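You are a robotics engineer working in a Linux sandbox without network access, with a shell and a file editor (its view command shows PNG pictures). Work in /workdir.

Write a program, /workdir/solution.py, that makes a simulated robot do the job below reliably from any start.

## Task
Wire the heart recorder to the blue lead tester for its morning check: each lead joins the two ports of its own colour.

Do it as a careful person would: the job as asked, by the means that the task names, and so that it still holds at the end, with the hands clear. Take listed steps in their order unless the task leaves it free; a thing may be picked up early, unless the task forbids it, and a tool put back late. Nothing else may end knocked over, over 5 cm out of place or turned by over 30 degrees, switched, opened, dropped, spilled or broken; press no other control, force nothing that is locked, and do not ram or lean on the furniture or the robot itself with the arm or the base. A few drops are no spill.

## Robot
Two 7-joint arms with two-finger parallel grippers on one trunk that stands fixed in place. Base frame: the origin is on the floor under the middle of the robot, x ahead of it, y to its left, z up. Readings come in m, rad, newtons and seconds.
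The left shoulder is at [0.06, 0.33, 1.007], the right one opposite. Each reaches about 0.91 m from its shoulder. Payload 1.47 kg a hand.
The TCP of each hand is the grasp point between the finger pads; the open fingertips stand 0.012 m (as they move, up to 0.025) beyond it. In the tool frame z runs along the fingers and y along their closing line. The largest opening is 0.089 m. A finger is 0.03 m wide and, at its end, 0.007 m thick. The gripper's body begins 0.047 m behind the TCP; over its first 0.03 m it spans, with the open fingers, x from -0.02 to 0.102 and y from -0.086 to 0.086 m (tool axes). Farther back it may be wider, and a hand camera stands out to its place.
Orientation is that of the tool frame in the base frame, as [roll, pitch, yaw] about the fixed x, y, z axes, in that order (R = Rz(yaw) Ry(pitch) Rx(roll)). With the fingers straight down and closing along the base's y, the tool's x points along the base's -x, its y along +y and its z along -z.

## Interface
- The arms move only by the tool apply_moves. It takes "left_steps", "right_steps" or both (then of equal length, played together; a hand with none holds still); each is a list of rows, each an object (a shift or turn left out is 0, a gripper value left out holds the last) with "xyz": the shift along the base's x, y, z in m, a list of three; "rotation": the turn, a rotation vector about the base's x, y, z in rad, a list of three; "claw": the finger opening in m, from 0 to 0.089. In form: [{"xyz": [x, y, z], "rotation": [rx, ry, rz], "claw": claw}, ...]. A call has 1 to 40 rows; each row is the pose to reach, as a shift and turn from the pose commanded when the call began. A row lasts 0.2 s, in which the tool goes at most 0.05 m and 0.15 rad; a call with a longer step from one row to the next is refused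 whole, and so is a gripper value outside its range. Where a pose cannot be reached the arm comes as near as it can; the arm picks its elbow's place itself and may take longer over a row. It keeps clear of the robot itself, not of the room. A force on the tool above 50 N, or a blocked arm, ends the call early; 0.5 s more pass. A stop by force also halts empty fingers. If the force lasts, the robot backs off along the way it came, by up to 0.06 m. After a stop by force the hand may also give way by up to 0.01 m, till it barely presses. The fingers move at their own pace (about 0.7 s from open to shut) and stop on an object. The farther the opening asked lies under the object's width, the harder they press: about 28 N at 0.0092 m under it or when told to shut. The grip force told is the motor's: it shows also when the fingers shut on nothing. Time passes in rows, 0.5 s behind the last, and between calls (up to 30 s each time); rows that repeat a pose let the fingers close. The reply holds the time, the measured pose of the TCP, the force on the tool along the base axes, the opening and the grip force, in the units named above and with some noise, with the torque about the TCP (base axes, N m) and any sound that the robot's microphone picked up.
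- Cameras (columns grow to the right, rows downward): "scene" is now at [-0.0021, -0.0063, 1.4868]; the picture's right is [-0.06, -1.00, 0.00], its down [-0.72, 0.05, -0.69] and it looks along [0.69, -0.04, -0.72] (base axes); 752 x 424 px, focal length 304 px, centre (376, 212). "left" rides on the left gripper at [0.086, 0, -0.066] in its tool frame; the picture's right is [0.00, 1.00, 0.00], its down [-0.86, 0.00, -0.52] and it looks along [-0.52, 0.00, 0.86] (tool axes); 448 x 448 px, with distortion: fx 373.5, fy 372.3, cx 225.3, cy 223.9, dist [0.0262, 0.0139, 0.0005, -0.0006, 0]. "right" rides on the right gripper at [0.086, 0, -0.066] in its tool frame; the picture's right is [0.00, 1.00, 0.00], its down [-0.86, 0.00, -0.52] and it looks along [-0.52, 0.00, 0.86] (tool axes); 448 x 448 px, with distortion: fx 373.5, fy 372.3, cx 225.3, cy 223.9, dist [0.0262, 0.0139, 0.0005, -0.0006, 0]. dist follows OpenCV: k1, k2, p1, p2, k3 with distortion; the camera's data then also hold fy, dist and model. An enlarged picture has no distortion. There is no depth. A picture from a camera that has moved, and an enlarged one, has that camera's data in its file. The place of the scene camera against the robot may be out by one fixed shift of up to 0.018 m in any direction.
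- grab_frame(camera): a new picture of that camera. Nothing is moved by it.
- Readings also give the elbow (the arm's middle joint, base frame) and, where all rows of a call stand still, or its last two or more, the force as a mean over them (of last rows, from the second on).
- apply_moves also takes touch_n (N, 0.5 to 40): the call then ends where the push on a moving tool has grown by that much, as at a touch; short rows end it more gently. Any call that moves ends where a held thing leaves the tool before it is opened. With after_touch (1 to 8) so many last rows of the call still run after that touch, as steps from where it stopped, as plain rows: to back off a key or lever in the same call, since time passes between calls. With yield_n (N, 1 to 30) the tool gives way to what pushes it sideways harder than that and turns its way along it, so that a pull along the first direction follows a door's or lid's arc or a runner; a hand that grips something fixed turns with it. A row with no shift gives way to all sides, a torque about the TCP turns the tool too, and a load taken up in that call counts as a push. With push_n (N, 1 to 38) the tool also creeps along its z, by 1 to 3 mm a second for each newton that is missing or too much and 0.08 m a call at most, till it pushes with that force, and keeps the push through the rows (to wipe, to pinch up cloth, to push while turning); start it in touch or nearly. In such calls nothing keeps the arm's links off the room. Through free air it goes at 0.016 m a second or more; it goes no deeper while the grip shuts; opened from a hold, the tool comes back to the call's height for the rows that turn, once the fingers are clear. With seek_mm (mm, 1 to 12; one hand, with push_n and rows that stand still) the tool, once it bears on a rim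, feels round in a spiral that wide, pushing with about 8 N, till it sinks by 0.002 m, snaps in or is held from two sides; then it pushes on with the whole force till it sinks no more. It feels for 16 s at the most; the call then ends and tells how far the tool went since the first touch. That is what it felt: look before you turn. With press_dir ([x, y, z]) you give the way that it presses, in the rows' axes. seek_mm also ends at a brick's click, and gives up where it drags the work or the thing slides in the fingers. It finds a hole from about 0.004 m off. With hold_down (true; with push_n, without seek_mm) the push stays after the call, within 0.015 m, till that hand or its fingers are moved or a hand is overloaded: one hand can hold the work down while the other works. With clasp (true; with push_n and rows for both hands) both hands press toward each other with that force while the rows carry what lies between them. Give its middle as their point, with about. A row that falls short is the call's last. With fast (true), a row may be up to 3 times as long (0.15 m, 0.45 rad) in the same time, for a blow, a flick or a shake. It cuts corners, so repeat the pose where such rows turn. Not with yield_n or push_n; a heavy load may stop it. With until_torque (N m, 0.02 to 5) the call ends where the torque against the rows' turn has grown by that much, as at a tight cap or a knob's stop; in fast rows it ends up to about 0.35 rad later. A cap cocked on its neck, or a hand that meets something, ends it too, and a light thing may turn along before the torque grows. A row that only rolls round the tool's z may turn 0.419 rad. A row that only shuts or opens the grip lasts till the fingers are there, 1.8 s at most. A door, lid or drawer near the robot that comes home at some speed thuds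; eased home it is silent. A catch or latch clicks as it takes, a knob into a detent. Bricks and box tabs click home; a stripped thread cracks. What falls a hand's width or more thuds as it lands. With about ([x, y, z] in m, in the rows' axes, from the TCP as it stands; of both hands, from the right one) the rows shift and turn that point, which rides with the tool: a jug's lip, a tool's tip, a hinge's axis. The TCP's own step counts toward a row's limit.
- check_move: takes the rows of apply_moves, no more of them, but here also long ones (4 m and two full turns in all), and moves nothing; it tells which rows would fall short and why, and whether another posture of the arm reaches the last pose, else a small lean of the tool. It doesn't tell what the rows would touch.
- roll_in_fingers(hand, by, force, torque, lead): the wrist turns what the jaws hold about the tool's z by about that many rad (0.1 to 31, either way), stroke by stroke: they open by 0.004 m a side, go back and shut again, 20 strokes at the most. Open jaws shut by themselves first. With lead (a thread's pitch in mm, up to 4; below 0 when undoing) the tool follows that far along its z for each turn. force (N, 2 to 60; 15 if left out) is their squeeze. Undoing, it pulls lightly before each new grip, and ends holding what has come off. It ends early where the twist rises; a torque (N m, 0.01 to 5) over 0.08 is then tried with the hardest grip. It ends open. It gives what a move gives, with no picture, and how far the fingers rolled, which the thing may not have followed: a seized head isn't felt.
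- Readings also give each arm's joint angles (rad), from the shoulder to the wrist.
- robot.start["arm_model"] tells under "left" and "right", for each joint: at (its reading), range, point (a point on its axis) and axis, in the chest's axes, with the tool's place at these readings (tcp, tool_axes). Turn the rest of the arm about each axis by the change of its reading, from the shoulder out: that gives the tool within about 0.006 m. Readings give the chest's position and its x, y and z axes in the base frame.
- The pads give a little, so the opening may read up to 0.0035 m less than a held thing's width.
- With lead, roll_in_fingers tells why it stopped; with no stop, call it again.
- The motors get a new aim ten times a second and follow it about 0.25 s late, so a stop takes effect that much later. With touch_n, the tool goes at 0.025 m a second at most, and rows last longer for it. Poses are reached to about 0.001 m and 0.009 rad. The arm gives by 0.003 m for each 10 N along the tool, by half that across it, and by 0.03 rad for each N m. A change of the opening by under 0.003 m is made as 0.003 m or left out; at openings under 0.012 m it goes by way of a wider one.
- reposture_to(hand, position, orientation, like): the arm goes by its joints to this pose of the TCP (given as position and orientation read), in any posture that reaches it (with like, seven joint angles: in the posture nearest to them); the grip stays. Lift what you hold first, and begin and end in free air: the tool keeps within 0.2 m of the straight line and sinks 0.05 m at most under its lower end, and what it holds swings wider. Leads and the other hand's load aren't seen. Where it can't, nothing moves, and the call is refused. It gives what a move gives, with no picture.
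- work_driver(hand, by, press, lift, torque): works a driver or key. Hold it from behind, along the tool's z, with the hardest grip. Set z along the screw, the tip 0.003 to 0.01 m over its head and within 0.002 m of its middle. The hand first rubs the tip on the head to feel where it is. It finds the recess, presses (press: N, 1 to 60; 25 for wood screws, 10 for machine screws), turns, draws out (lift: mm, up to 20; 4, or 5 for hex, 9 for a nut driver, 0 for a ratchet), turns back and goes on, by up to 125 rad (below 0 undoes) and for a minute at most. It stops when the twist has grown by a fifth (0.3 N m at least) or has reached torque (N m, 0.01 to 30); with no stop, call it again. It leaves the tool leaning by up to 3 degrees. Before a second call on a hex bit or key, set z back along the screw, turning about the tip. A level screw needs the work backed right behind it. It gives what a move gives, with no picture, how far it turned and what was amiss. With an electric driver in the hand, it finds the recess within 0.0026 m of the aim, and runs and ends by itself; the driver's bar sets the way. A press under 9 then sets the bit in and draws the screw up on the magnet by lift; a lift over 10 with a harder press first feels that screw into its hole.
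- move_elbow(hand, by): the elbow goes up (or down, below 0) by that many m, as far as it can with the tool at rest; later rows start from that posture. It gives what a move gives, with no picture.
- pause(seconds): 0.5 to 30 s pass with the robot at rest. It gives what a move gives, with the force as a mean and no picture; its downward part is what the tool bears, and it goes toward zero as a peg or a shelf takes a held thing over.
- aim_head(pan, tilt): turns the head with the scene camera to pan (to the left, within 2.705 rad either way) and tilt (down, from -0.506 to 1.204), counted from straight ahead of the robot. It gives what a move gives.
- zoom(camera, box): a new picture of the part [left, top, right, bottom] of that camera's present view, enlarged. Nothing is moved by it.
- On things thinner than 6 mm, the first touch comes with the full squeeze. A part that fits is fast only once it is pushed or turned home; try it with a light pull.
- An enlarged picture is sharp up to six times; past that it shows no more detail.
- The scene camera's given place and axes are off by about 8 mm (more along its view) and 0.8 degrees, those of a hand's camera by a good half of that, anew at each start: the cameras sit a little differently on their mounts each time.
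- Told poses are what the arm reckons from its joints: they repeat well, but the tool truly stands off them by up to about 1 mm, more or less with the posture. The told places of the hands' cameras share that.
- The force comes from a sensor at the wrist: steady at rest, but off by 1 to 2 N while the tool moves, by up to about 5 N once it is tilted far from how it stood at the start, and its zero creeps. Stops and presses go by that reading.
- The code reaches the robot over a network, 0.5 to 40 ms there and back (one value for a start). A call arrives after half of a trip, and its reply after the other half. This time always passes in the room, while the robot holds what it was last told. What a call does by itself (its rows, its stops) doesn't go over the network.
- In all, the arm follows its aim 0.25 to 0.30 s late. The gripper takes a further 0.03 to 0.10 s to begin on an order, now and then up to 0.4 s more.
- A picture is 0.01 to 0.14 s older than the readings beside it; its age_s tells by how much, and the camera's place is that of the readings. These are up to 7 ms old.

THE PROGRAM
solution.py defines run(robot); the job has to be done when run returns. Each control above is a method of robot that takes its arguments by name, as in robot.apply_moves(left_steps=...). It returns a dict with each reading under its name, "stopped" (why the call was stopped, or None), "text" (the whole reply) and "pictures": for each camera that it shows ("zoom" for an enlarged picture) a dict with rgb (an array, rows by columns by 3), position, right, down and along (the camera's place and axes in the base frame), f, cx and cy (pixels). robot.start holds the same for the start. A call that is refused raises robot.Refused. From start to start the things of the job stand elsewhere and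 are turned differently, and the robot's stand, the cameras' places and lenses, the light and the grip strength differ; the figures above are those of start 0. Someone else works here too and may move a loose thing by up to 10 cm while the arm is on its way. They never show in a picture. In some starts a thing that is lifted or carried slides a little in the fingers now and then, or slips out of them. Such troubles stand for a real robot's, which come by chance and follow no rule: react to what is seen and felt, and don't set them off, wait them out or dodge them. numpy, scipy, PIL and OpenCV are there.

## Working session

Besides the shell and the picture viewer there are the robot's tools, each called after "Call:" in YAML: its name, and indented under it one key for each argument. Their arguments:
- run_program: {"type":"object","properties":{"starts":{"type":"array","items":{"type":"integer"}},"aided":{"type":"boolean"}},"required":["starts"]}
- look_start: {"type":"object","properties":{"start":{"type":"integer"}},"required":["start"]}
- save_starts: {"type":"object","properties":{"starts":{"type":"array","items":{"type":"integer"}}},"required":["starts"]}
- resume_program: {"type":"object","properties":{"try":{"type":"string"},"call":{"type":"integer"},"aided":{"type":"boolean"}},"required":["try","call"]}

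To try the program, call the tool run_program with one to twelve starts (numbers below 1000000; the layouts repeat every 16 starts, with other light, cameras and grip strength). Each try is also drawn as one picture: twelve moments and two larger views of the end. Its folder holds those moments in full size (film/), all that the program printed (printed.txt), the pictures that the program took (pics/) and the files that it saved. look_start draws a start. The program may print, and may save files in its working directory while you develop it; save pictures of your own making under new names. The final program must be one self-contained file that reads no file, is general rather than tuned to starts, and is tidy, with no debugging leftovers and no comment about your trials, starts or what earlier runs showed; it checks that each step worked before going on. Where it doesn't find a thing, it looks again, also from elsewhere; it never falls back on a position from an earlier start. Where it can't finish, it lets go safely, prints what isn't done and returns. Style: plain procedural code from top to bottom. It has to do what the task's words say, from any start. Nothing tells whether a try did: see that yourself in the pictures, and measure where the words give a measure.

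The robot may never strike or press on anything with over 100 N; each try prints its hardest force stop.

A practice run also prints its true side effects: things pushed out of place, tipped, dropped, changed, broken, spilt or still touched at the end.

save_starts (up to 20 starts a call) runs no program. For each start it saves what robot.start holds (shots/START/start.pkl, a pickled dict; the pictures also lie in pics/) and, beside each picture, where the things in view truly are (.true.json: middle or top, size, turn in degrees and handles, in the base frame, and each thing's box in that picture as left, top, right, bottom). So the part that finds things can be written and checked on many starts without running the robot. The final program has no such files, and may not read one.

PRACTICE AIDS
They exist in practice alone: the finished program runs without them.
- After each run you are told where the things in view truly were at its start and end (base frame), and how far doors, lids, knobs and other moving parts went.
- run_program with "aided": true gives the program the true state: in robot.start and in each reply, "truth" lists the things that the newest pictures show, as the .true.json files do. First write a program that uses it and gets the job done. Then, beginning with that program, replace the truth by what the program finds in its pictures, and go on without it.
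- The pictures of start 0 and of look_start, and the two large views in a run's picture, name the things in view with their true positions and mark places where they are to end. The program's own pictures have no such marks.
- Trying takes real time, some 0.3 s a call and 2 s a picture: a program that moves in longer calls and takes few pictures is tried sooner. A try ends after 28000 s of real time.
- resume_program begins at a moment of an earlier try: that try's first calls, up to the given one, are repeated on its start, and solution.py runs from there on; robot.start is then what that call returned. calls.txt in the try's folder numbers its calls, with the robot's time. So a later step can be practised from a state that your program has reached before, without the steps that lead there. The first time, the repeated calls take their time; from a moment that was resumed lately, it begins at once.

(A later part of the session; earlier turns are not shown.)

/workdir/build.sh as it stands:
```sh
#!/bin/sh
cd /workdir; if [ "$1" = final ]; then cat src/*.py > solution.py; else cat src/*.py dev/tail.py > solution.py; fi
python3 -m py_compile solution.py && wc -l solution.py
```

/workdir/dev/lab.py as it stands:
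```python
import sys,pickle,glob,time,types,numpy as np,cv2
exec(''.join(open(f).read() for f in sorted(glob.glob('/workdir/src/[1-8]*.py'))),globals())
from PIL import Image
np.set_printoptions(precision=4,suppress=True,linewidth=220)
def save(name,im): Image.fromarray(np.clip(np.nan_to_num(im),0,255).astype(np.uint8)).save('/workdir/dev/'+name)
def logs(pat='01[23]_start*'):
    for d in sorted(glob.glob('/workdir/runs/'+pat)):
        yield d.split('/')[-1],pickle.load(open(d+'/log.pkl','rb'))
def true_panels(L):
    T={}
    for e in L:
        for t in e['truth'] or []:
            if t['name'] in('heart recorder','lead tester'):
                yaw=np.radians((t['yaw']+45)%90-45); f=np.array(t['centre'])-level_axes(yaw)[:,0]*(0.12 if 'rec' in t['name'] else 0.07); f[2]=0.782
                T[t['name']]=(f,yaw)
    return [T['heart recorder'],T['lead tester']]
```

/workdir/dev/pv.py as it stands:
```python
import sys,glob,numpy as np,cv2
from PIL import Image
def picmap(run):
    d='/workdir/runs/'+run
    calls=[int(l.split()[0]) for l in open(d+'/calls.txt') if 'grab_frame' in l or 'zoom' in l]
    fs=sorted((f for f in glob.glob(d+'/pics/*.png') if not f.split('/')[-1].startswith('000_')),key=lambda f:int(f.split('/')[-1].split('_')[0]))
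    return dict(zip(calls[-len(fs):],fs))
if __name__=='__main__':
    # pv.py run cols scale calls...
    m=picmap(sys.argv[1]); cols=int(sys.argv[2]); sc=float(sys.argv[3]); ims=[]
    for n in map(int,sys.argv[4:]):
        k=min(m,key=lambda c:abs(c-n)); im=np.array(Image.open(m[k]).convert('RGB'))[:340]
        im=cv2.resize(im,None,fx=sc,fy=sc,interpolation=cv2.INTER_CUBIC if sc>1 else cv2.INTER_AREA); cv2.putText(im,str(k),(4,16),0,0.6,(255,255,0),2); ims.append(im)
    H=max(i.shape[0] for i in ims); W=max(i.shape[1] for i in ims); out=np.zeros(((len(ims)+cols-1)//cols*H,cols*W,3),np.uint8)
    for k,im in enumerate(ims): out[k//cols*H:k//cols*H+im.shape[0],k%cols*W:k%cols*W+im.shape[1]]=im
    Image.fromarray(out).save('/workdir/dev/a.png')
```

```bash
cd /workdir; cat src/70_insert* src/80_run*; cat dev/tail.py
```

```text
# ---------------------------------------------------------------- plugging in

def pin_place(job, panel, colour):
    """The tip of the held pin from the middle of a port: into it, to the left and up."""
    tcp = (tool_pose(job)[0] - port_place(panel, colour)) @ level_axes(panel["heading"])
    return tcp + [BODY_AHEAD + PIN_TIP, 0, -job["hang"]]


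def tcp_for_pin(job, panel, colour, pin):
    return port_place(panel, colour) + level_axes(panel["heading"]) @ (np.array(pin) - [BODY_AHEAD + PIN_TIP, 0, -job["hang"]])


def move_pin(job, panel, colour, pin, **options):
    return glide(job, tcp_for_pin(job, panel, colour, pin), leaning(panel["heading"]), **options)


def push_felt(job, panel):
    return (job["zero force"] - felt_force(job)) @ level_axes(panel["heading"])[:, 0]


def shift_for(job, panel, force, most=4):
    """The shift that brings the pin's push up to `most` N nearer to this force, and frees it of side loads."""
    axes = level_axes(panel["heading"])
    aside = (felt_force(job) - job["zero force"]) @ axes[:, 1:]
    return axes @ np.linalg.solve(STIFFNESS, np.r_[np.clip(force - push_felt(job, panel), -most, most), 0.7 * aside])


def press(job, panel, colour, force, limit):
    """Creep on till the pin pushes with this force, passes a depth or snaps home. Gives the depth reached."""
    for _ in range(10):
        if push_felt(job, panel) > force - 0.8 or pin_place(job, panel, colour)[0] > limit or job["snapped"] or not holds_plug(job):
            break
        nudge(job, shift_for(job, panel, force + 0.5), rest=2)
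    return pin_place(job, panel, colour)[0]


def ease_off(job, panel):
    nudge(job, shift_for(job, panel, 0, most=30), step=0.003, rest=2)


def twist(job, panel, colour, force):
    """Twist the plug to and fro about its pin, pushing it on all the while, or pulling with a force below zero."""
    ahead = level_axes(panel["heading"])[:, 0]
    shift = shift_for(job, panel, force)
    parts = np.minimum(np.arange(1, 41) / 38, 1)
    turns = TWIST * np.sin(2 * np.pi * parts) * np.minimum(1, 4 * np.sin(np.pi * parts))
    rows = [{"xyz": (min(1, 8 * part) * shift + 0.0012 * part * np.sign(force) * ahead).tolist(), "rotation": (turn * ahead).tolist()}
            for part, turn in zip(parts, turns)]
    play(job, rows, about=(port_place(panel, colour) - tool_pose(job)[0]).tolist())


def work_in(job, panel, colour, force, limit, twists):
    """Push the pin on, twisting it where it sticks, till it passes a depth or snaps home. Gives the depth reached."""
    press(job, panel, colour, force, limit)
    for _ in range(twists):
        if job["snapped"] or pin_place(job, panel, colour)[0] > limit or not holds_plug(job):
            break
        twist(job, panel, colour, force)
    return pin_place(job, panel, colour)[0]


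def face_port(job, panel, colour):
    """Bring the held plug in front of its port, and see exactly where that is. Tells if all is ready."""
    for _ in range(3):
        if not carry(job, tcp_for_pin(job, panel, colour, (-0.05, 0, 0)), panel["heading"]):
            return False
        view = take_view(job)
        if not track_panel(job, [view], panel) and colour in refit_panel(job, [view], panel, colour):
            break
    else:
        return False
    if not move_pin(job, panel, colour, (-0.03, 0, 0), step=0.005, touch_n=4):
        return False
    nudge(job, (0, 0, 0), rest=2)
    job["zero force"] = felt_force(job)
    return holds_plug(job) and colour in refit_panel(job, [take_view(job)], panel, colour)


def find_hole(job, panel, colour):
    """Feel the face beside the hole, then try spots till the pin sinks in at once. Gives the face's depth, or None.

    A pin that creeps deeper from spot to spot is only giving way in the fingers.
    """
    if not move_pin(job, panel, colour, (-0.012, 0.0055, 0), step=0.004, touch_n=3):
        return None
    if move_pin(job, panel, colour, (0.005, 0.0055, 0), step=0.0015, touch_n=2.5):
        return None
    face = press(job, panel, colour, 3.5, 0.006)
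    spots = [np.array([left, up + left % 0.003 / 2]) for left in np.arange(-2, 3) * 0.0015 for up in np.arange(-5, 6) * 0.0015]
    spots.sort(key=lambda spot: np.linalg.norm(spot / [1, 2.2]))
    deepest = face
    for spot in spots[:13]:
        nudge(job, -0.0045 * level_axes(panel["heading"])[:, 0])
        move_pin(job, panel, colour, np.r_[face - 0.003, job["aim"] + spot], rest=1)
        move_pin(job, panel, colour, np.r_[face + 0.001, job["aim"] + spot], step=0.002, rest=2)
        depth = press(job, panel, colour, 4, face + 0.003)
        if depth > deepest + 0.0014:
            return face
        deepest = max(deepest, depth)
        if deepest > face + 0.0014 or not holds_plug(job):
            break
    return None


def regrip(job, panel, shift):
    """Leave the plug in its port and take it again, shifted: ahead, to the left and up."""
    ease_off(job, panel)
    set_claw(job, 2 * PLUG_RADIUS + 0.007)
    nudge(job, level_axes(panel["heading"]) @ shift, rest=2)
    job["zero force"] = felt_force(job)
    nudge(job, (0, 0, 0), claw=0)
    nudge(job, (0, 0, 0), rest=2)


def push_home(job, panel, colour):
    """Work a plug that its port already holds on till it snaps home. Tells if it did.

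    For that the hand takes it deeper and farther back, clear of the face. Where that isn't enough,
    it tries a lighter push, in case the device gave way, and then a harder one. A last twist seats it fully.
    """
    shift = [min(0.002 - pin_place(job, panel, colour)[0], -0.004), 0, -0.009]
    for force in (PUSH, PUSH - 3, PUSH + 2):
        if not job["snapped"] and holds_plug(job):
            regrip(job, panel, shift)
            work_in(job, panel, colour, force, pin_place(job, panel, colour)[0] + 0.011, 7)
            shift = [-0.003, 0, 0]
    if job["snapped"] and holds_plug(job):
        twist(job, panel, colour, PUSH - 2)
    return job["snapped"]


def draw_out(job, panel, colour):
    """Draw a plug that won't go home out again, no harder than it was pushed. Tells if it came out."""
    regrip(job, panel, [0, 0, 0])
    free = pin_place(job, panel, colour)[0] - 0.02
    for _ in range(24):
        if pin_place(job, panel, colour)[0] < free or not holds_plug(job):
            break
        if push_felt(job, panel) > 1.5 - PUSH:
            nudge(job, shift_for(job, panel, -PUSH), rest=2)
        else:
            twist(job, panel, colour, -PUSH)
    return holds_plug(job) and pin_place(job, panel, colour)[0] < free


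def plug_in(job, panel, colour):
    """Put the held plug into its port and let go. Where it doesn't go home, back off with it at first. Tells if it is in."""
    if not face_port(job, panel, colour):
        return False
    job["snapped"] = False
    face = find_hole(job, panel, colour)
    hole = pin_place(job, panel, colour)[1:]
    if (face is None or work_in(job, panel, colour, PUSH, face + 0.006, 3) < face + 0.0045
            or np.linalg.norm(pin_place(job, panel, colour)[1:] - hole) > 0.0035):
        nudge(job, -0.03 * level_axes(panel["heading"])[:, 0], step=0.004)
        return False
    if push_home(job, panel, colour):
        job["aim"] += np.clip(hole - job["aim"], -0.002, 0.002) / 3
    elif tries_at(job, port_place(panel, colour)) < 2 and draw_out(job, panel, colour):
        nudge(job, -0.02 * level_axes(panel["heading"])[:, 0], touch_n=TAUT)
        return False
    panel["plugged"][colour] = job["snapped"]
    ease_off(job, panel)
    let_go(job)
    return True


# ---------------------------------------------------------------- the job

def end_name(job, plug):
    return plug["colour"], panel_for(job, plug)["name"]


def hindrance(job, plug, other):
    """How much harder the other plug is to take once this one is in its port, with its cable hanging inward from there."""
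    panel = panel_for(job, plug)
    if other["colour"] == plug["colour"] or panel_for(job, other) is not panel:
        return 0
    before = min(grasp["cost"] for grasp in plug_grasps(job, other, SQUARE_TWISTS))
    panel["plugged"][plug["colour"]] = True
    after = min(grasp["cost"] for grasp in plug_grasps(job, other, SQUARE_TWISTS))
    del panel["plugged"][plug["colour"]]
    beyond = outward(job, panel) * (other["middle"] - port_place(panel, plug["colour"]))[1]
    return min(after - before, 20) + 10 * np.clip((0.06 - beyond) / 0.04, 0, 1)


def next_plug(job):
    """The plug to see to next, and whether it is only to be laid somewhere better.

    One device is wired before the other, since moving one end of a lead shifts its loose end, and inner ports before
    outer ones. Those plugs go first that can't be taken squarely where they lie, might fall off the bench, hinder the
    others least, lie clear of cables and gave no trouble before.
    """
    choices = []
    for plug in job["plugs"]:
        panel, grasp = panel_for(job, plug), best_grasp(job, plug_grasps(job, plug, SQUARE_TWISTS))
        port, side = port_place(panel, plug["colour"]), outward(job, panel)
        cost = 3 * job["goes"].count(end_name(job, plug)) + 6 * tries_at(job, plug["middle"]) + 15 * tries_at(job, port)
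        cost += 40 * max(0, 0.45 - plug["score"]) - 40 * (panel is job["device"]) - 20 * plug["middle"][0]
        cost += 40 * side * (port - panel["middle"])[1] - 15 * np.clip((job["edge"] + 0.04 - plug["middle"][0]) / 0.02, 0, 1)
        if grasp is None:
            choices.append((cost - 15, plug, False))
            continue
        harms = [hindrance(job, plug, other) for other in job["plugs"]]
        cost += min(grasp["clutter"], 10) / 2 + sum(harms)
        other = job["plugs"][np.argmax(harms)]
        if max(harms) > 6 and side * (port_place(panel, other["colour"]) - port)[1] > 0 and job["goes"].count(end_name(job, other)) < 3:
            choices.append((cost, other, True))
        else:
            choices.append((cost + sum(harms), plug, False))
    return min(choices, key=lambda choice: choice[0])[1:]


def handle(job, benches, plug, grasps, aside):
    """Take an end of a lead by the best of these grasps. Plug it in if the hold is firm, or else lay it somewhere better."""
    grasp = best_grasp(job, grasps)
    if grasp is None:
        job["tried"].append(plug["middle"])
        return
    panel, hold = panel_for(job, plug), take_hold(job, grasp)
    if hold == "firm" and not aside:
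        if plug_in(job, panel, plug["colour"]):
            return
        job["tried"].append(port_place(panel, plug["colour"]))
    job["tried"].append(grasp["pinch"])
    if hold is None:
        let_go(job)
    else:
        lay_down(job, benches, plug, grasp)


def see_to_plug(job, benches, seen, aside):
    """One go at a plug: look at it closely and take it by its body, or else by its cable."""
    job["device"] = panel_for(job, seen)
    job["goes"].append(end_name(job, seen))
    plug = look_closely(job, seen)
    if plug is not None:
        grasps = plug_grasps(job, plug, np.r_[TWISTS, TWISTS + np.pi])
        grasps += cable_grasps(job, find_stretches(job, [plug["bench"]] + benches, plug["colour"]), plug["middle"])
        handle(job, benches, plug, grasps, aside)
    elif tries_at(job, seen["middle"]) % 2:
        handle(job, benches, seen, cable_grasps(job, find_stretches(job, benches, seen["colour"]), seen["middle"]), aside)
    if plug is None:
        job["tried"].append(seen["middle"])


def draw_into_view(job, benches, colour):
    """Take a lead whose plug doesn't show by the farthest stretch of its cable, and draw that into the open."""
    stretches, root = find_stretches(job, benches, colour), lead_root(job, colour)
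    if stretches:
        end = max(stretches, key=lambda stretch: np.linalg.norm(stretch["middle"] - root))
        heading = np.arctan2(*(end["middle"] - root)[1::-1])
        beyond = end["middle"] + 0.05 * level_axes(heading)[:, 0]
        handle(job, benches, dict(end, middle=beyond, heading=heading), cable_grasps(job, stretches, beyond), True)


def wire_leads(job):
    """Look, see to one plug and look again, till every port shows its plug."""
    for turn in range(40):
        benches = survey(job, NEAR_STATIONS)
        views = [bench["view"] for bench in benches]
        for panel in job["panels"] if len(views) == len(NEAR_STATIONS) else []:
            panel["plugged"] = {colour: home for colour, home in panel["plugged"].items() if sits_in_port(job, views, panel, colour)}
        colours = [colour for colour in COLOURS if open_panels(job, colour)]
        if not colours:
            return
        job["plugs"] = loose_plugs(job, benches)
        if len(job["plugs"]) < sum(len(open_panels(job, colour)) for colour in colours):
            benches += survey(job, FAR_STATIONS)
            job["plugs"] = loose_plugs(job, benches)
        if job["plugs"]:
            see_to_plug(job, benches, *next_plug(job))
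        else:
            draw_into_view(job, benches, colours[turn % len(colours)])


def report(job):
    left_over = [f"the {colour} lead isn't {'snapped home ' * (colour in panel['plugged'])}in the {panel['name']}"
                 for panel in job["panels"] for colour in COLOURS if not panel["plugged"].get(colour)]
    print("Not done: " + "; ".join(left_over) + "." if left_over else "Done: each lead joins the two ports of its colour.")


def run(robot):
    job = {"robot": robot, "reply": robot.start, "right bound": -0.40, "mount": np.zeros(6), "bench": USUAL_BENCH,
           "aim": np.zeros(2), "tried": [], "goes": [], "device": None, "snapped": False}
    ready_arms(job)
    if not find_panels(job):
        print("Not done: the two rows of ports weren't found, and no lead is plugged in.")
        return
    benches = survey(job, NEAR_STATIONS)
    if not feel_bench(job, benches):
        print("Not done: the bench wasn't felt where it was seen, and no lead is plugged in.")
        return
    job["edge"] = front_edge(job, benches)
    try:
        wire_leads(job)
    except (robot.Refused, RuntimeError) as trouble:
        print(f"Stopped early: {trouble}.")
        set_claw(job, held_width(job) + 0.01)
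    report(job)


# ---- development logging
import pickle as _pk, time as _tm, traceback as _tb
_LOG=open('log.txt','w'); _VIEWS=[]; _D=[0]; _N=[0]
def _f(v):
    if isinstance(v,dict): return '{'+', '.join('%s:%s'%(k,_f(x)) for k,x in v.items() if k in('colour','middle','heading','score','cost','clutter','opening','backwards','lean','radius','pinch','name','position'))+'}'
    if isinstance(v,np.ndarray): return str(np.round(v,4).tolist()) if v.size<8 else 'arr'
    if isinstance(v,(float,np.floating)): return '%.4f'%v
    if isinstance(v,(list,tuple)): return '['+', '.join(_f(x) for x in v)+']'
    return str(v)
def _w(*a):
    print('  '*_D[0]+' '.join(map(str,a)),file=_LOG); _LOG.flush()
def _wrap(name,args=True):
    fn=globals()[name]
    def g(job,*a,**k):
        _w('>',name,*[_f(x) for x in a if args],'#%d t=%.1f'%(_N[0],job['reply']['time_s'])); _D[0]+=1
        try: r=fn(job,*a,**k)
        finally: _D[0]-=1
        _w('<',name,_f(r) if name!='survey' else len(r))
        if name in('find_panels','feel_bench'): _w('  state',_f(job['mount']*1000),_f(job['bench']),_f(job.get('panels',[])))
        if name=='take_hold': _w('  hang',_f(job.get('hang')),'gap',held_width(job))
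        if name=='take_hold': _w('  joints',np.round(job['reply']['right_joint angles'],2).tolist())
        if name=='plug_in': _w('  aim',_f(job['aim']*1000),'joints',np.round(job['reply']['right_joint angles'],2).tolist())
        if name=='press': _w('  pin',np.round(pin_place(job,a[0],a[1])*1000,1).tolist(),'F',np.round((felt_force(job)-job['zero force'])@level_axes(a[0]['heading']),1).tolist())
        return r
    globals()[name]=g
def _wrap1(name):
    fn=globals()[name]
    def g(job,*a,**k):
        r=fn(job,*a,**k); _w('=',name,_f(r),*([_f(a[1])] if name in('refit_panel','track_panel') else []),*(['d=%.4f'%(r-job['bench'])] if name=='touch_down' and r else [])); return r
    globals()[name]=g
for _n in ('find_panels','survey','feel_bench','see_to_plug','draw_into_view','draw_out','lay_down','face_port','find_hole','push_home','plug_in','put_down','let_go'): _wrap(_n,False)
for _n in ('look_closely','take_hold','carry'): _wrap(_n)
for _n in ('loose_plugs','touch_down','refit_panel','next_plug','front_edge'): _wrap1(_n)
_press=press
def press(job,panel,colour,force,limit):
    job['_trace']=(panel,colour,[])
    r=_press(job,panel,colour,force,limit); tr=job.pop('_trace')[2]
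    _w('press %.1f lim %.1f ->'%(force,limit*1000),np.round(pin_place(job,panel,colour)*1000,1).tolist(),' '.join(tr)); return r
_twist=twist
def twist(job,panel,colour,force):
    _twist(job,panel,colour,force); _w('twist ->',np.round(pin_place(job,panel,colour)*1000,1).tolist(),np.round((felt_force(job)-job['zero force'])@level_axes(panel['heading']),1).tolist(),held_width(job),job['snapped'])
_regrip=regrip
def regrip(job,panel,shift):
    _regrip(job,panel,shift); _w('regrip',_f(shift),held_width(job),np.round((felt_force(job)-job['zero force'])@level_axes(panel['heading']),1).tolist())
_sits=sits_in_port
def sits_in_port(job,views,panel,colour):
    r=_sits(job,views,panel,colour)
    if not r: _w('!! NOT IN PORT',panel['name'],colour)
    return r
_haul=haul
def haul(job,position,heading):
    job['_h']=[]; f=felt_force(job); r=_haul(job,position,heading); h=job.pop('_h')
    _w('haul' if r else '!! HAUL stopped',_f(position),_f(heading),'F0',np.round(f,1).tolist(),*h); return r
_glide=glide
def glide(job,*a,**k):
    r=_glide(job,*a,**k)
    if '_h' in job:
        j=np.array(job['reply']['right_joint angles']); b=_bp(job,*a)
        job['_h'].append('| %s ho%.3f dj%.2f F%s'%('' if r else 'STOP',arm_places(job,j)[3][1]-job['right bound'],np.abs(b-j).max() if b is not None else -1,np.round(felt_force(job),1).tolist()))
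    return r
_nudge=nudge
def nudge(job,*a,**k):
    r=_nudge(job,*a,**k)
    if '_trace' in job:
        p,c,t=job['_trace']; t.append('%.1f:%.1f,%.1f,%.1f'%(pin_place(job,p,c)[0]*1000,*((felt_force(job)-job['zero force'])@level_axes(p['heading']))))
    return r
_track=track_panel
def track_panel(job,views,panel):
    b=panel['middle'].copy(); r=_track(job,views,panel)
    if r: _w('!! TRACK moved',_f(b),_f(panel))
    return r
_bp=best_posture
class _R:
    def __init__(s,rb): s.rb=rb; s.start=rb.start; s.Refused=rb.Refused
    def __getattr__(s,n):
        fn=getattr(s.rb,n)
        def g(**k):
            _N[0]+=1
            try: r=fn(**k)
            except s.rb.Refused as e: _w('!! REFUSED',n,e); raise
            if n in('grab_frame','zoom'):
                _VIEWS.append((_N[0],{k2:v for k2,v in list(r['pictures'].values())[0].items() if k2!='rgb'},r.get('truth'),{k2:_JOB[0].get(k2) for k2 in()} )); _w('pic',_N[0])
                if r.get('truth'): _w('  TRUTH',[(t['name'],t['centre'],t.get('yaw'),t.get('tilt')) for t in r['truth'] if 'plug' in t['name'] or 'tester' in t['name'] or 'recorder' in t['name']])
            else:
                ex=[l for l in r['text'].split('\n') if any(w in l for w in('leant','out of reach','sound','heard','slid','left the','thud','click'))]
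                if ex or (r['stopped'] and 'as was asked' not in r['stopped']): _w('!! #%d'%_N[0],n,r['right_position'],r['right_force'],r['right_finger_gap'],r['stopped'],ex)
            return r
        return g
_JOB=[{}]; _T0=_tm.time()
_wl=wire_leads
def wire_leads(job):
    _JOB[0]=job
    try: return _wl(job)
    finally:
        _pk.dump({k:v for k,v in job.items() if k not in('robot','reply')},open('job.pkl','wb'))
        _w('END t=%.1f calls=%d real=%.0f cpu=%.0f'%(job['reply']['time_s'],_N[0],_tm.time()-_T0,_tm.process_time()))
_run=run
def run(robot):
    try: _run(_R(robot))
    except Exception: _w(_tb.format_exc()); raise
```

```bash
cd /workdir; ./build.sh; cat dev/c6.py; cat dev/sum.py; nproc; free -g
```

```text
1241 solution.py
from lab import *
from c3 import load
from pv import picmap
import re,types
START=pickle.load(open('/workdir/shots/0/start.pkl','rb'))
def mock(run,k0=8):
    d='/workdir/runs/'+run; job=pickle.load(open(d+'/job.pkl','rb')); m=picmap(run); L=open(d+'/log.txt').read().split('\n')
    st=[l for l in L if l.startswith('  state')][1]; P=re.findall(r'middle:(\[[^\]]*\]), heading:([-\d.]+)',st)
    for p,(mi,h) in zip(job['panels'],P): p['middle']=np.array(eval(mi)); p['heading']=float(h); p['plugged']={}
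    V=[load(m[k]) for k in sorted(m)[k0:k0+3]]
    job.update(robot=types.SimpleNamespace(start=START),reply=START,tried=[],goes=[],device=None)
    B=[bench_map(job, v, v["position"] + [0.08, 0, 0], (0.16, 0.24), 0.0015) for v in V]
    job['edge']=front_edge(job,B); job['plugs']=loose_plugs(job,B); return job,B
def carry(job,p,h): print('      lay',p[:2].round(3),round(np.degrees(h)))
def put_down(job): pass
import lab
if __name__=='__main__':
  lay_down.__globals__.update(carry=carry,put_down=put_down)
  for run in ('025_start3','026_start2','026_start5','026_start8','026_start9'):
    job,B=mock(run); t=time.time(); p,a=next_plug(job); print(run,'next',p['colour'],p['middle'][:2].round(3),a,'%.1fs'%(time.time()-t))
    for plug in job['plugs']:
        t=time.time(); gs=plug_grasps(job, plug, np.r_[TWISTS, TWISTS + np.pi])+cable_grasps(job, find_stretches(job,B, plug["colour"]), plug["middle"]); g=best_grasp(job,gs)
        if g is None: print('  ',plug['colour'],plug['middle'][:2].round(3),'NONE'); continue
        if g['square'] and g['cost']<6: continue
        print('  ',plug['colour'],plug['middle'][:2].round(3),round(np.degrees(plug['heading'])),'->','cable' if g['radius']<0.003 else 'plug','sq'*int(g['square']),'lean%.0f h%.0f span%.0f open%.0f c%.1f/%.1f'%(np.degrees(g['lean']),np.degrees(g['heading']),1000*np.linalg.norm((g['pinch']-plug['middle'])[:2]),1000*g['opening'],g['clutter'],g['cost']),'%.1fs'%(time.time()-t))
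        lay_down(job,B,plug,g)
import sys,re,glob
# one line for each go at a plug
for d in sys.argv[1:]:
  for f in sorted(glob.glob('/workdir/runs/%s*/log.txt'%d),key=lambda f:(f.split('/')[-2][:3],int(f.split('start')[1].split('/')[0]))):
    print('==',f.split('/')[-2]); cur=None; probes=0; h='0'
    for l in open(f):
        s=l.strip()
        g=lambda k:(re.search(k+r':(\[[^\]]*\]|[^,}]*)',s) or [0,'?'])[1]
        if s.startswith('= next_plug'):
            cur=['%-5s'%g('colour'),'%.3f,%.3f'%tuple(eval(g('middle'))[:2]),'ASIDE' if s.endswith('True]') else '']; probes=0
        elif s.startswith('> see_to_plug') or s.startswith('> draw_into_view'):
            cur=cur or ['UNSEEN']; cur.append(s.split()[2]); h=None
        elif s.startswith('< survey') and s.split()[2] not in '3': print('     survey',s.split()[2])
        elif s.startswith('< look_closely'): cur.append('nolook' if 'None' in s else 's'+g('score')[1:4]); h=g('heading')
        elif s.startswith('> take_hold'): cur.append(('h%d tw%.0f'%(float(h)*57.3,((float(g('heading'))-float(h))*57.3+180)%360-180) if h and h!='?' else '')+(' CABLE%s(%.3f,%.3f)'%('-LOW'*(float(g('lean'))>0.8),*eval(g('pinch'))[:2]) if float(g('radius'))<0.003 else '')+' c%.0f/%.0f'%(float(g('clutter')),float(g('cost'))))
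        elif s.startswith('= touch_down') and cur is not None: cur.append('z'+('%.1f'%(1000*float(s.split('d=')[1])) if 'd=' in s else 'None'))
        elif s.startswith('< take_hold'): cur.append(s.split()[2])
        elif s.startswith('hang'): cur.append('g%.1f'%(1000*float(s.split()[3])))
        elif s.startswith('< face_port') and 'False' in s: cur.append('NOFACE')
        elif s.startswith('< carry') and 'False' in s: cur.append('NOCARRY')
        elif re.match(r'press (3.5|4.0)',s): probes+=1
        elif s.startswith('< find_hole'): cur.append('p%d f%s'%(probes-1,'None' if 'None' in s else '%.1f'%(1000*float(s.split()[2]))))
        elif re.match(r'press (1\d|8)',s): cur.append('>%s'%(s.split('[')[1].split(',')[0]))
        elif s.startswith('twist'): cur.append('~%s'%(s.split('[')[1].split(',')[0]))
        elif s.startswith('regrip'): cur.append('R')
        elif 'heard: snap' in s and cur: cur.append('*')
        elif s.startswith('< push_home') and 'False' in s: cur.append('NOSNAP')
        elif s.startswith('< plug_in'): cur.append('OK' if 'True' in s else 'FAIL')
        elif s.startswith('> lay_down'): cur.append('LAY')
        elif s.startswith('< draw_out'): cur.append('OUT'+s.split()[2])
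        elif s.startswith('> carry') and cur and cur[-1]=='LAY': cur.append('(%.3f,%.3f h%d)'%(*eval(s[8:s.index(']')+1])[:2],57.3*float(s[s.index(']')+1:].split()[0])))
        elif s.startswith('< see_to_plug') or s.startswith('< draw_into_view'): print('  ',*cur); cur=None
        elif s.startswith('!!') or s.startswith('END') or 'Error' in s or s.startswith('Refused'): print('    ',s[:260])
    if cur: print('  ',*cur,'...')
2
               total        used        free      shared  buff/cache   available
Mem:               3           0           3           0           0           3
Swap:              0           0           0
```

Call:
run_program:
  starts: [32,35,37,38]

```text
start 32: the program ran to its end; ended at 1169 s after 663 calls; force stops 0; side effects: none; picture: runs/030_start32/film.png
truly, at the start (base frame, m): green lead middle [0.546, -0.152, 0.742]; green plug middle [0.564, 0.042, 0.746], turned -119.0 degrees; green plug middle [0.529, -0.347, 0.746], turned 0.0 degrees; white lead middle [0.585, -0.051, 0.743]; white plug middle [0.576, 0.14, 0.746], turned -2.0 degrees; white plug middle [0.581, -0.242, 0.746], turned -10.0 degrees; red lead middle [0.638, -0.152, 0.743]; red plug middle [0.624, 0.041, 0.746], turned -4.0 degrees; red plug middle [0.654, -0.345, 0.746], turned 76.0 degrees; black lead middle [0.642, -0.077, 0.743]; black plug middle [0.637, 0.119, 0.746], turned 14.0 degrees; black plug middle [0.654, -0.272, 0.746], turned -23.0 degrees; round tape measure middle [0.6, 0.23, 0.749], turned -90.0 degrees
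truly, at the end (base frame, m): green lead middle [0.609, -0.133, 0.76]; green plug middle [0.684, 0.006, 0.782], turned -83.0 degrees; green plug middle [0.681, -0.253, 0.782], turned 91.0 degrees; white lead middle [0.605, -0.05, 0.76]; white plug middle [0.681, 0.09, 0.782], turned -80.0 degrees; white plug middle [0.687, -0.169, 0.782], turned 90.0 degrees; red lead middle [0.595, -0.109, 0.761]; red plug middle [0.685, -0.035, 0.782], turned -88.0 degrees; red plug middle [0.684, -0.211, 0.782], turned -95.0 degrees; black lead middle [0.588, -0.033, 0.759]; black plug middle [0.682, 0.048, 0.782], turned -86.0 degrees; black plug middle [0.69, -0.127, 0.782], turned -95.0 degrees; lead tester middle [0.767, -0.196, 0.783], turned -94.0 degrees; small ward tablet middle [0.645, 0.405, 0.802], turned 180.0 degrees
Done: each lead joins the two ports of its colour.

start 35: the program ran to its end; ended at 1140 s after 601 calls; force stops 0; side effects: none; picture: runs/030_start35/film.png
truly, at the start (base frame, m): green lead middle [0.551, -0.2, 0.742]; green plug middle [0.544, -0.004, 0.746], turned 8.0 degrees; green plug middle [0.557, -0.396, 0.746], turned 8.0 degrees; white lead middle [0.582, -0.093, 0.742]; white plug middle [0.578, 0.103, 0.746], turned 7.0 degrees; white plug middle [0.585, -0.289, 0.746], turned 7.0 degrees; red lead middle [0.628, -0.075, 0.742]; red plug middle [0.626, 0.121, 0.746], turned 6.0 degrees; red plug middle [0.63, -0.271, 0.746], turned 7.0 degrees; black lead middle [0.658, -0.078, 0.742]; black plug middle [0.658, 0.118, 0.746], turned 5.0 degrees; black plug middle [0.658, -0.274, 0.746], turned 6.0 degrees; round tape measure middle [0.6, 0.23, 0.749], turned -90.0 degrees
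truly, at the end (base frame, m): green lead middle [0.608, -0.136, 0.768]; green plug middle [0.678, 0.004, 0.782], turned -92.0 degrees; green plug middle [0.694, -0.265, 0.782], turned 94.0 degrees; white lead middle [0.613, -0.052, 0.762]; white plug middle [0.683, 0.088, 0.782], turned -82.0 degrees; white plug middle [0.697, -0.181, 0.782], turned -102.0 degrees; red lead middle [0.612, -0.098, 0.761]; red plug middle [0.676, -0.038, 0.782], turned -84.0 degrees; red plug middle [0.696, -0.223, 0.782], turned 97.0 degrees; black lead middle [0.596, -0.061, 0.759]; black plug middle [0.68, 0.046, 0.782], turned -91.0 degrees; black plug middle [0.699, -0.139, 0.782], turned 90.0 degrees; lead tester middle [0.778, -0.205, 0.783], turned -92.0 degrees; small ward tablet middle [0.645, 0.405, 0.802], turned 180.0 degrees
Done: each lead joins the two ports of its colour.

start 37: the program ran to its end; ended at 1559 s after 842 calls; force stops 0; side effects: none; picture: runs/030_start37/film.png
truly, at the start (base frame, m): green lead middle [0.546, -0.093, 0.742]; green plug middle [0.553, 0.102, 0.746], turned 4.0 degrees; green plug middle [0.539, -0.289, 0.746], turned 4.0 degrees; white lead middle [0.578, -0.06, 0.742]; white plug middle [0.583, 0.136, 0.746], turned 4.0 degrees; white plug middle [0.573, -0.256, 0.746], turned 4.0 degrees; red lead middle [0.651, -0.21, 0.742]; red plug middle [0.614, -0.015, 0.746], turned 21.0 degrees; red plug middle [0.729, -0.39, 0.746], turned 22.0 degrees; black lead middle [0.637, -0.08, 0.743]; black plug middle [0.623, 0.117, 0.746], turned 7.0 degrees; black plug middle [0.636, -0.275, 0.746], turned 4.0 degrees; round tape measure middle [0.6, 0.23, 0.749], turned -90.0 degrees; rounds card middle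 [0.645, 0.328, 0.797], turned 180.0 degrees; thick memo pad middle [0.695, 0.223, 0.748], turned -87.0 degrees; small ward tablet middle [0.645, 0.405, 0.802], turned 180.0 degrees
truly, at the end (base frame, m): green lead middle [0.593, -0.1, 0.772]; green plug middle [0.688, 0.003, 0.782], turned 79.0 degrees; white lead middle [0.603, -0.027, 0.757]; white plug middle [0.693, 0.087, 0.782], turned -88.0 degrees; red lead middle [0.609, -0.118, 0.769]; red plug middle [0.668, -0.201, 0.782], turned -106.0 degrees; red plug middle [0.686, -0.039, 0.782], turned -93.0 degrees; black lead middle [0.617, -0.063, 0.773]; black plug middle [0.69, 0.044, 0.782], turned -88.0 degrees; round tape measure middle [0.599, 0.233, 0.749], turned -90.0 degrees; rounds card middle [0.645, 0.328, 0.797], turned 180.0 degrees; thick memo pad middle [0.695, 0.223, 0.748], turned -87.0 degrees; desk file holder middle [0.645, 0.37, 0.76], turned -90.0 degrees; small ward tablet middle [0.645, 0.405, 0.802], turned 180.0 degrees; heart recorder middle [0.821, 0.017, 0.783], turned -93.0 degrees; chart marker middle [0.791, 0.295, 0.758], turned -90.0 degrees
Done: each lead joins the two ports of its colour.

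start 38: the program ran to its end; ended at 1169 s after 649 calls; force stops 1, the hardest at 50 N; side effects: none; picture: runs/030_start38/film.png
truly, at the start (base frame, m): green lead middle [0.534, -0.154, 0.742]; green plug middle [0.541, 0.042, 0.746], turned 4.0 degrees; green plug middle [0.527, -0.35, 0.746], turned 4.0 degrees; white lead middle [0.591, -0.043, 0.742]; white plug middle [0.61, 0.152, 0.746], turned 0.0 degrees; white plug middle [0.583, -0.239, 0.746], turned 2.0 degrees; red lead middle [0.612, -0.121, 0.742]; red plug middle [0.616, 0.077, 0.746], turned 0.0 degrees; red plug middle [0.581, -0.314, 0.746], turned -2.0 degrees; black lead middle [0.659, -0.07, 0.742]; black plug middle [0.664, 0.126, 0.746], turned 4.0 degrees; black plug middle [0.654, -0.266, 0.746], turned 5.0 degrees; round tape measure middle [0.6, 0.23, 0.749], turned -90.0 degrees; lead tester middle [0.753, -0.186, 0.782], turned -90.0 degrees
truly, at the end (base frame, m): green lead middle [0.6, -0.126, 0.765]; green plug middle [0.687, 0.009, 0.782], turned -87.0 degrees; green plug middle [0.673, -0.251, 0.782], turned 96.0 degrees; white lead middle [0.597, -0.041, 0.766]; white plug middle [0.688, 0.093, 0.782], turned -87.0 degrees; white plug middle [0.672, -0.167, 0.782], turned 93.0 degrees; red lead middle [0.586, -0.105, 0.759]; red plug middle [0.687, -0.033, 0.782], turned -86.0 degrees; red plug middle [0.673, -0.21, 0.782], turned 113.0 degrees; black lead middle [0.588, -0.027, 0.762]; black plug middle [0.687, 0.051, 0.782], turned -89.0 degrees; black plug middle [0.671, -0.126, 0.782], turned -91.0 degrees; lead tester middle [0.754, -0.187, 0.783], turned -89.0 degrees; small ward tablet middle [0.645, 0.405, 0.802], turned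 180.0 degrees
Done: each lead joins the two ports of its colour.
```

```bash
cd /workdir; python3 dev/sum.py 030
```

```text
== 030_start32
   black 0.654,-0.269  #36 s.78 h-81 tw35 CABLE(0.641,-0.222) c1/20 z-0.1 loose g2.5 LAY (0.534,-0.241 h-44) z2.6
   red   0.655,-0.341  #64 s.75 h-83 tw50 CABLE(0.652,-0.322) c0/17 z8.4 None g0.0
   red   0.655,-0.342  #86 s.80 h-80 tw32 CABLE(0.644,-0.305) c0/18 z0.2 loose g1.5 LAY (0.604,-0.210 h-69) z0.7
   white 0.581,-0.240  #116 s.79 h-99 tw0 c0/0 z0.4 firm g12.3 p1 f1.3 >7.7 R >3.0 ~4.4 ~5.9 ~8.0 * ~9.8 ~10.5 OK
   black 0.560,-0.291  #178 s.76 h-59 tw0 c0/0 z0.1 firm g12.3 p1 f-1.6 >5.0 R >5.2 ~8.8 ~11.1 * ~13.8 ~15.2 OK
     !! TRACK moved [0.6917, -0.188, 0.7824] {score:0.8127, middle:[0.6952, -0.1816, 0.7824], heading:-0.1139, name:tester}
   red   0.614,-0.274  #238 s.76 h-84 tw0 c0/0 z0.2 firm g12.3 p1 f-1.0 >5.2 R >3.9 * ~7.2 ~8.2 OK
   green 0.531,-0.344  #295 s.79 h-94 tw0 c0/0 z0.3 firm g12.3 p1 f-1.4 >5.4 R >8.8 ~12.4 R >10.9 * ~12.7 ~14.0 OK
     !! TRACK moved [0.695, -0.1842, 0.7824] {score:0.8005, middle:[0.6982, -0.1886, 0.7824], heading:-0.0574, name:tester}
   red   0.609,0.078  #368 s.80 h38 tw0 c3/3 z3.4 loose g12.0 LAY (0.531,0.067 h41) z4.0
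   red   0.539,0.075  #394 s.75 h56 tw0 c1/1 z0.2 firm g12.3 p1 f1.6 >8.7 R * >6.3 ~7.8 OK
   green 0.560,0.046  #451 s.60 h85 tw-8 c2/3 z3.8 loose g12.3 LAY (0.608,0.034 h91)
   green 0.606,0.052  #479 s.77 h90 tw0 c0/0 z0.3 firm g12.3 p1 f0.6 >7.2 R >3.8 ~6.6 * ~8.7 ~8.9 OK
   black 0.642,0.119  #539 s.75 h33 tw0 c0/0 z0.4 firm g12.3 p1 f0.7 >7.0 R >4.2 ~6.0 * ~8.9 ~9.0 OK
   white 0.570,0.130  #600 s.75 h80 tw0 c0/0 z0.4 firm g12.3 p1 f0.6 >6.8 R >4.9 * ~8.7 ~9.2 OK
     END t=1168.7 calls=663 real=1948 cpu=84
== 030_start35
   black 0.659,-0.273  #37 s.69 h-89 tw40 c0/10 z1.1 loose g12.3 LAY (0.582,-0.335 h-42) z3.1
   white 0.586,-0.289  #65 s.77 h-88 tw0 c0/0 z0.3 firm g12.3 p1 f1.9 >9.3 R >3.4 ~5.9 * ~8.5 ~8.6 OK
   red   0.624,-0.267  #125 s.76 h-72 tw-8 c0/1 z0.3 firm g12.3 p1 f1.1 >8.5 R >1.7 ~3.1 ~5.4 * ~7.6 ~7.7 OK
   black 0.581,-0.336  #183 s.70 h-56 tw0 c0/0 z-0.1 firm g12.0 p1 f0.1 >7.2 R >2.7 ~4.4 * ~7.1 ~8.3 OK
     !! #286 apply_moves [0.6759, -0.2641, 0.797] [-11.1, -0.2, -1.6] 0.0123 None ['the right forearm leant on something, up to 4 N']
   green 0.558,-0.395  #239 s.66 h-87 tw0 c0/0 z0.2 firm g12.3 p1 f0.1 >7.7 R >1.8 ~3.5 ~5.9 * ~7.8 ~8.4 OK
   red   0.624,0.105  #298 s.80 h78 tw0 c2/2 z0.2 firm g12.3 p1 f-0.2 >7.4 R * >6.9 ~8.0 OK
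   black 0.643,0.009  #356 s.80 h41 tw-32 c0/12 z0.8 loose g12.3 LAY (0.620,0.073 h62) z4.2
   green 0.535,0.005  #387 s.79 h66 tw0 c3/3 z3.3 loose g12.3 LAY (0.540,0.031 h62) z3.4
   green 0.544,0.039  #417 s.78 h76 tw0 c0/0 z0.3 firm g12.3 p1 f-0.3 >6.4 R >2.7 ~4.0 ~4.8 ~6.7 * ~7.7 ~8.7 OK
   black 0.621,0.075  #478 s.76 h64 tw-24 c0/3 z0.7 firm g12.3 p1 f-0.4 >5.9 R >2.9 ~4.3 ~6.5 * ~8.8 ~8.9 OK
   white 0.573,0.125  #537 s.76 h81 tw0 c0/0 z0.2 firm g12.3 p1 f1.2 >7.8 R >3.6 ~5.2 ~7.6 * ~9.7 ~9.7 OK
     END t=1140.1 calls=601 real=1895 cpu=72
== 030_start37
   red   0.729,-0.387  #36 s.70 h-72 tw66 CABLE-LOW(0.709,-0.346) c0/24 z0.4 loose g2.6 LAY (0.603,-0.287 h-95)
     !! TRACK moved [0.6916, -0.2063, 0.7828] {score:0.8810, middle:[0.6784, -0.1802, 0.7828], heading:-0.3038, name:tester}
   black 0.630,-0.268  #71 s.66 h-83 tw17 CABLE-LOW(0.627,-0.241) c0/20 z-0.1 loose g2.6 LAY (0.597,-0.174 h-82) z-0.5
     !! REFUSED reposture_to it found no way there; nothing moved
   red   0.594,-0.321  #100 s.66 h-162 tw164 c0/21 z0.6 loose g12.5 LAY (0.538,-0.141 h97) z1.2
   red   0.543,-0.143 ASIDE #137 s.78 h-75 tw0 c3/3 z1.7 firm g12.5 LAY (0.618,-0.140 h-82) z2.9
   black 0.596,-0.208  #167 s.38 h-93 tw0 c4/4 z3.1 loose g12.5 LAY (0.618,-0.101 h-57) z3.9
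     survey 5
   black 0.622,-0.135  #217 s.57 h-82 tw-8 c4/5 z3.5 loose g12.5 LAY (0.606,-0.178 h-82) z3.8
   black 0.608,-0.187  #247 s.54 h-80 tw0 c0/0 z0.3 firm g12.5 p1 f-0.9 >5.1 R >7.9 ~10.0 ~12.6 R >11.4 * ~12.6 ~13.9 OK
   white 0.573,-0.253  #319 s.75 h-89 tw0 c0/0 z0.1 firm g12.5 p1 f-0.1 >6.7 R >4.3 * ~8.3 ~8.6 OK
   green 0.540,-0.286  #377 s.70 h-92 tw0 c0/0 z0.1 firm g12.5 p1 f0.6 >7.3 R >3.4 ~6.8 ~9.7 * ~12.1 ~12.9 OK
     !! REFUSED reposture_to it found no way there; nothing moved
     !! REFUSED reposture_to it found no way there; nothing moved
   red   0.650,-0.062  #436 s.61 h68 tw-18 CABLE-LOW(0.635,-0.090) c2/23 z1.2 loose g1.9 LAY (0.615,0.019 h61) z2.1
   red   0.644,0.031  #468 s.84 h85 tw-24 c0/3 z0.4 firm g12.5 p1 f-0.1 >6.4 R >5.1 * ~9.5 ~9.9 OK
   green 0.554,0.105  #528 s.71 h88 tw0 c0/0 z0.1 firm g12.5 p1 f-0.1 >6.0 R >4.0 ~5.9 ~7.9 * ~9.7 ~10.0 OK
   black 0.619,0.196  #592 s.62 h72 tw0 c0/0 z0.4 firm g12.5 p1 f0.3 >6.5 R >4.0 ~7.5 * ~8.7 ~8.9 OK
   white 0.587,0.173  #653 s.76 h88 tw0 c0/0 z0.4 firm g12.5 p1 f0.5 >7.0 R >5.0 ~6.4 ~8.7 * ~11.1 ~11.2 OK
   red   0.626,0.060  #720 s.64 h38 tw0 c6/8 z4.5 loose g12.2 LAY (0.536,-0.169 h-61) z5.1
   red   0.543,-0.175  #756 s.79 h-70 tw0 c0/0 z-0.1 firm g12.5 p5 f1.7 >4.4 ~5.9 ~7.7 R >8.3 ~12.3 ~13.1 R >10.6 * ~12.2 ~12.9 OK
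     END t=1559.3 calls=842 real=2621 cpu=115
== 030_start38
   black 0.655,-0.264  #38 s.77 h-90 tw35 CABLE-LOW(0.653,-0.233) c0/20 z0.2 loose g2.0 LAY (0.551,-0.251 h-90) z-0.6
   white 0.584,-0.238  #68 s.80 h-93 tw0 c5/5 z3.6 loose g12.2 LAY (0.614,-0.257 h-65) z4.2
   black 0.535,-0.287  #97 s.54 h-106 tw0 c3/3 z0.6 firm g12.2 p1 f-2.4 >3.8 R >0.8 ~2.0 ~4.1 * ~5.7 ~6.2 OK
   white 0.621,-0.266  #156 s.80 h-65 tw0 c0/0 z0.5 firm g11.9 p1 f-0.3 >5.8 R >3.7 * ~7.0 ~7.6 OK
   green 0.527,-0.348  #212 s.79 h-90 tw0 c0/0 z0.4 firm g12.2 p1 f-0.9 >6.8 R >2.3 ~4.2 ~7.1 * ~9.6 ~10.5 OK
   red   0.582,-0.312  #272 s.84 h-95 tw-8 c0/1 z0.6 firm g12.2 p1 f-0.4 >6.0 R >3.6 * ~7.3 ~8.4 OK
     !! #340 apply_moves [0.6527, 0.088, 0.7721] [-1.5, -0.4, 0.3] 0.0027 stopped in row 1 (right hand): the force on the tool passed its limit at 50 N (the readings are from after the stop); the commanded pose is now the measured one []
   black 0.671,0.115  #330 s.77 h55 tw-6 CABLE(0.656,0.091) c1/16 z-0.0 loose g2.7 LAY (0.550,0.118 h39) z2.4
   green 0.530,0.050  #361 s.77 h80 tw0 c4/4 z0.3 firm g12.2 p1 f-0.3 >7.2 R >2.7 ~4.3 ~5.8 * ~7.8 ~8.3 OK
   red   0.626,0.117  #422 s.82 h70 tw0 c1/1 z10.3 None g18.7
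   red   0.626,0.117  #443 s.83 h70 tw10 CABLE(0.617,0.091) c0/14 z-0.0 loose g2.7 LAY (0.603,0.050 h39) zNone
   red   0.633,0.067  #474 s.71 h31 tw0 c0/0 z0.4 firm g12.2 p1 f0.5 >7.4 R >2.6 ~4.6 * ~8.5 ~9.3 OK
   black 0.579,0.134  #528 s.62 h51 tw0 c0/0 z0.3 firm g12.2 p1 f0.4 >7.6 R >2.8 ~4.1 ~5.9 * ~8.1 ~8.4 OK
   white 0.600,0.124  #587 s.74 h73 tw-8 c0/1 z0.3 firm g12.2 p1 f-0.9 >5.9 R >3.5 * ~6.5 ~8.2 OK
     END t=1168.9 calls=649 real=1861 cpu=84
```

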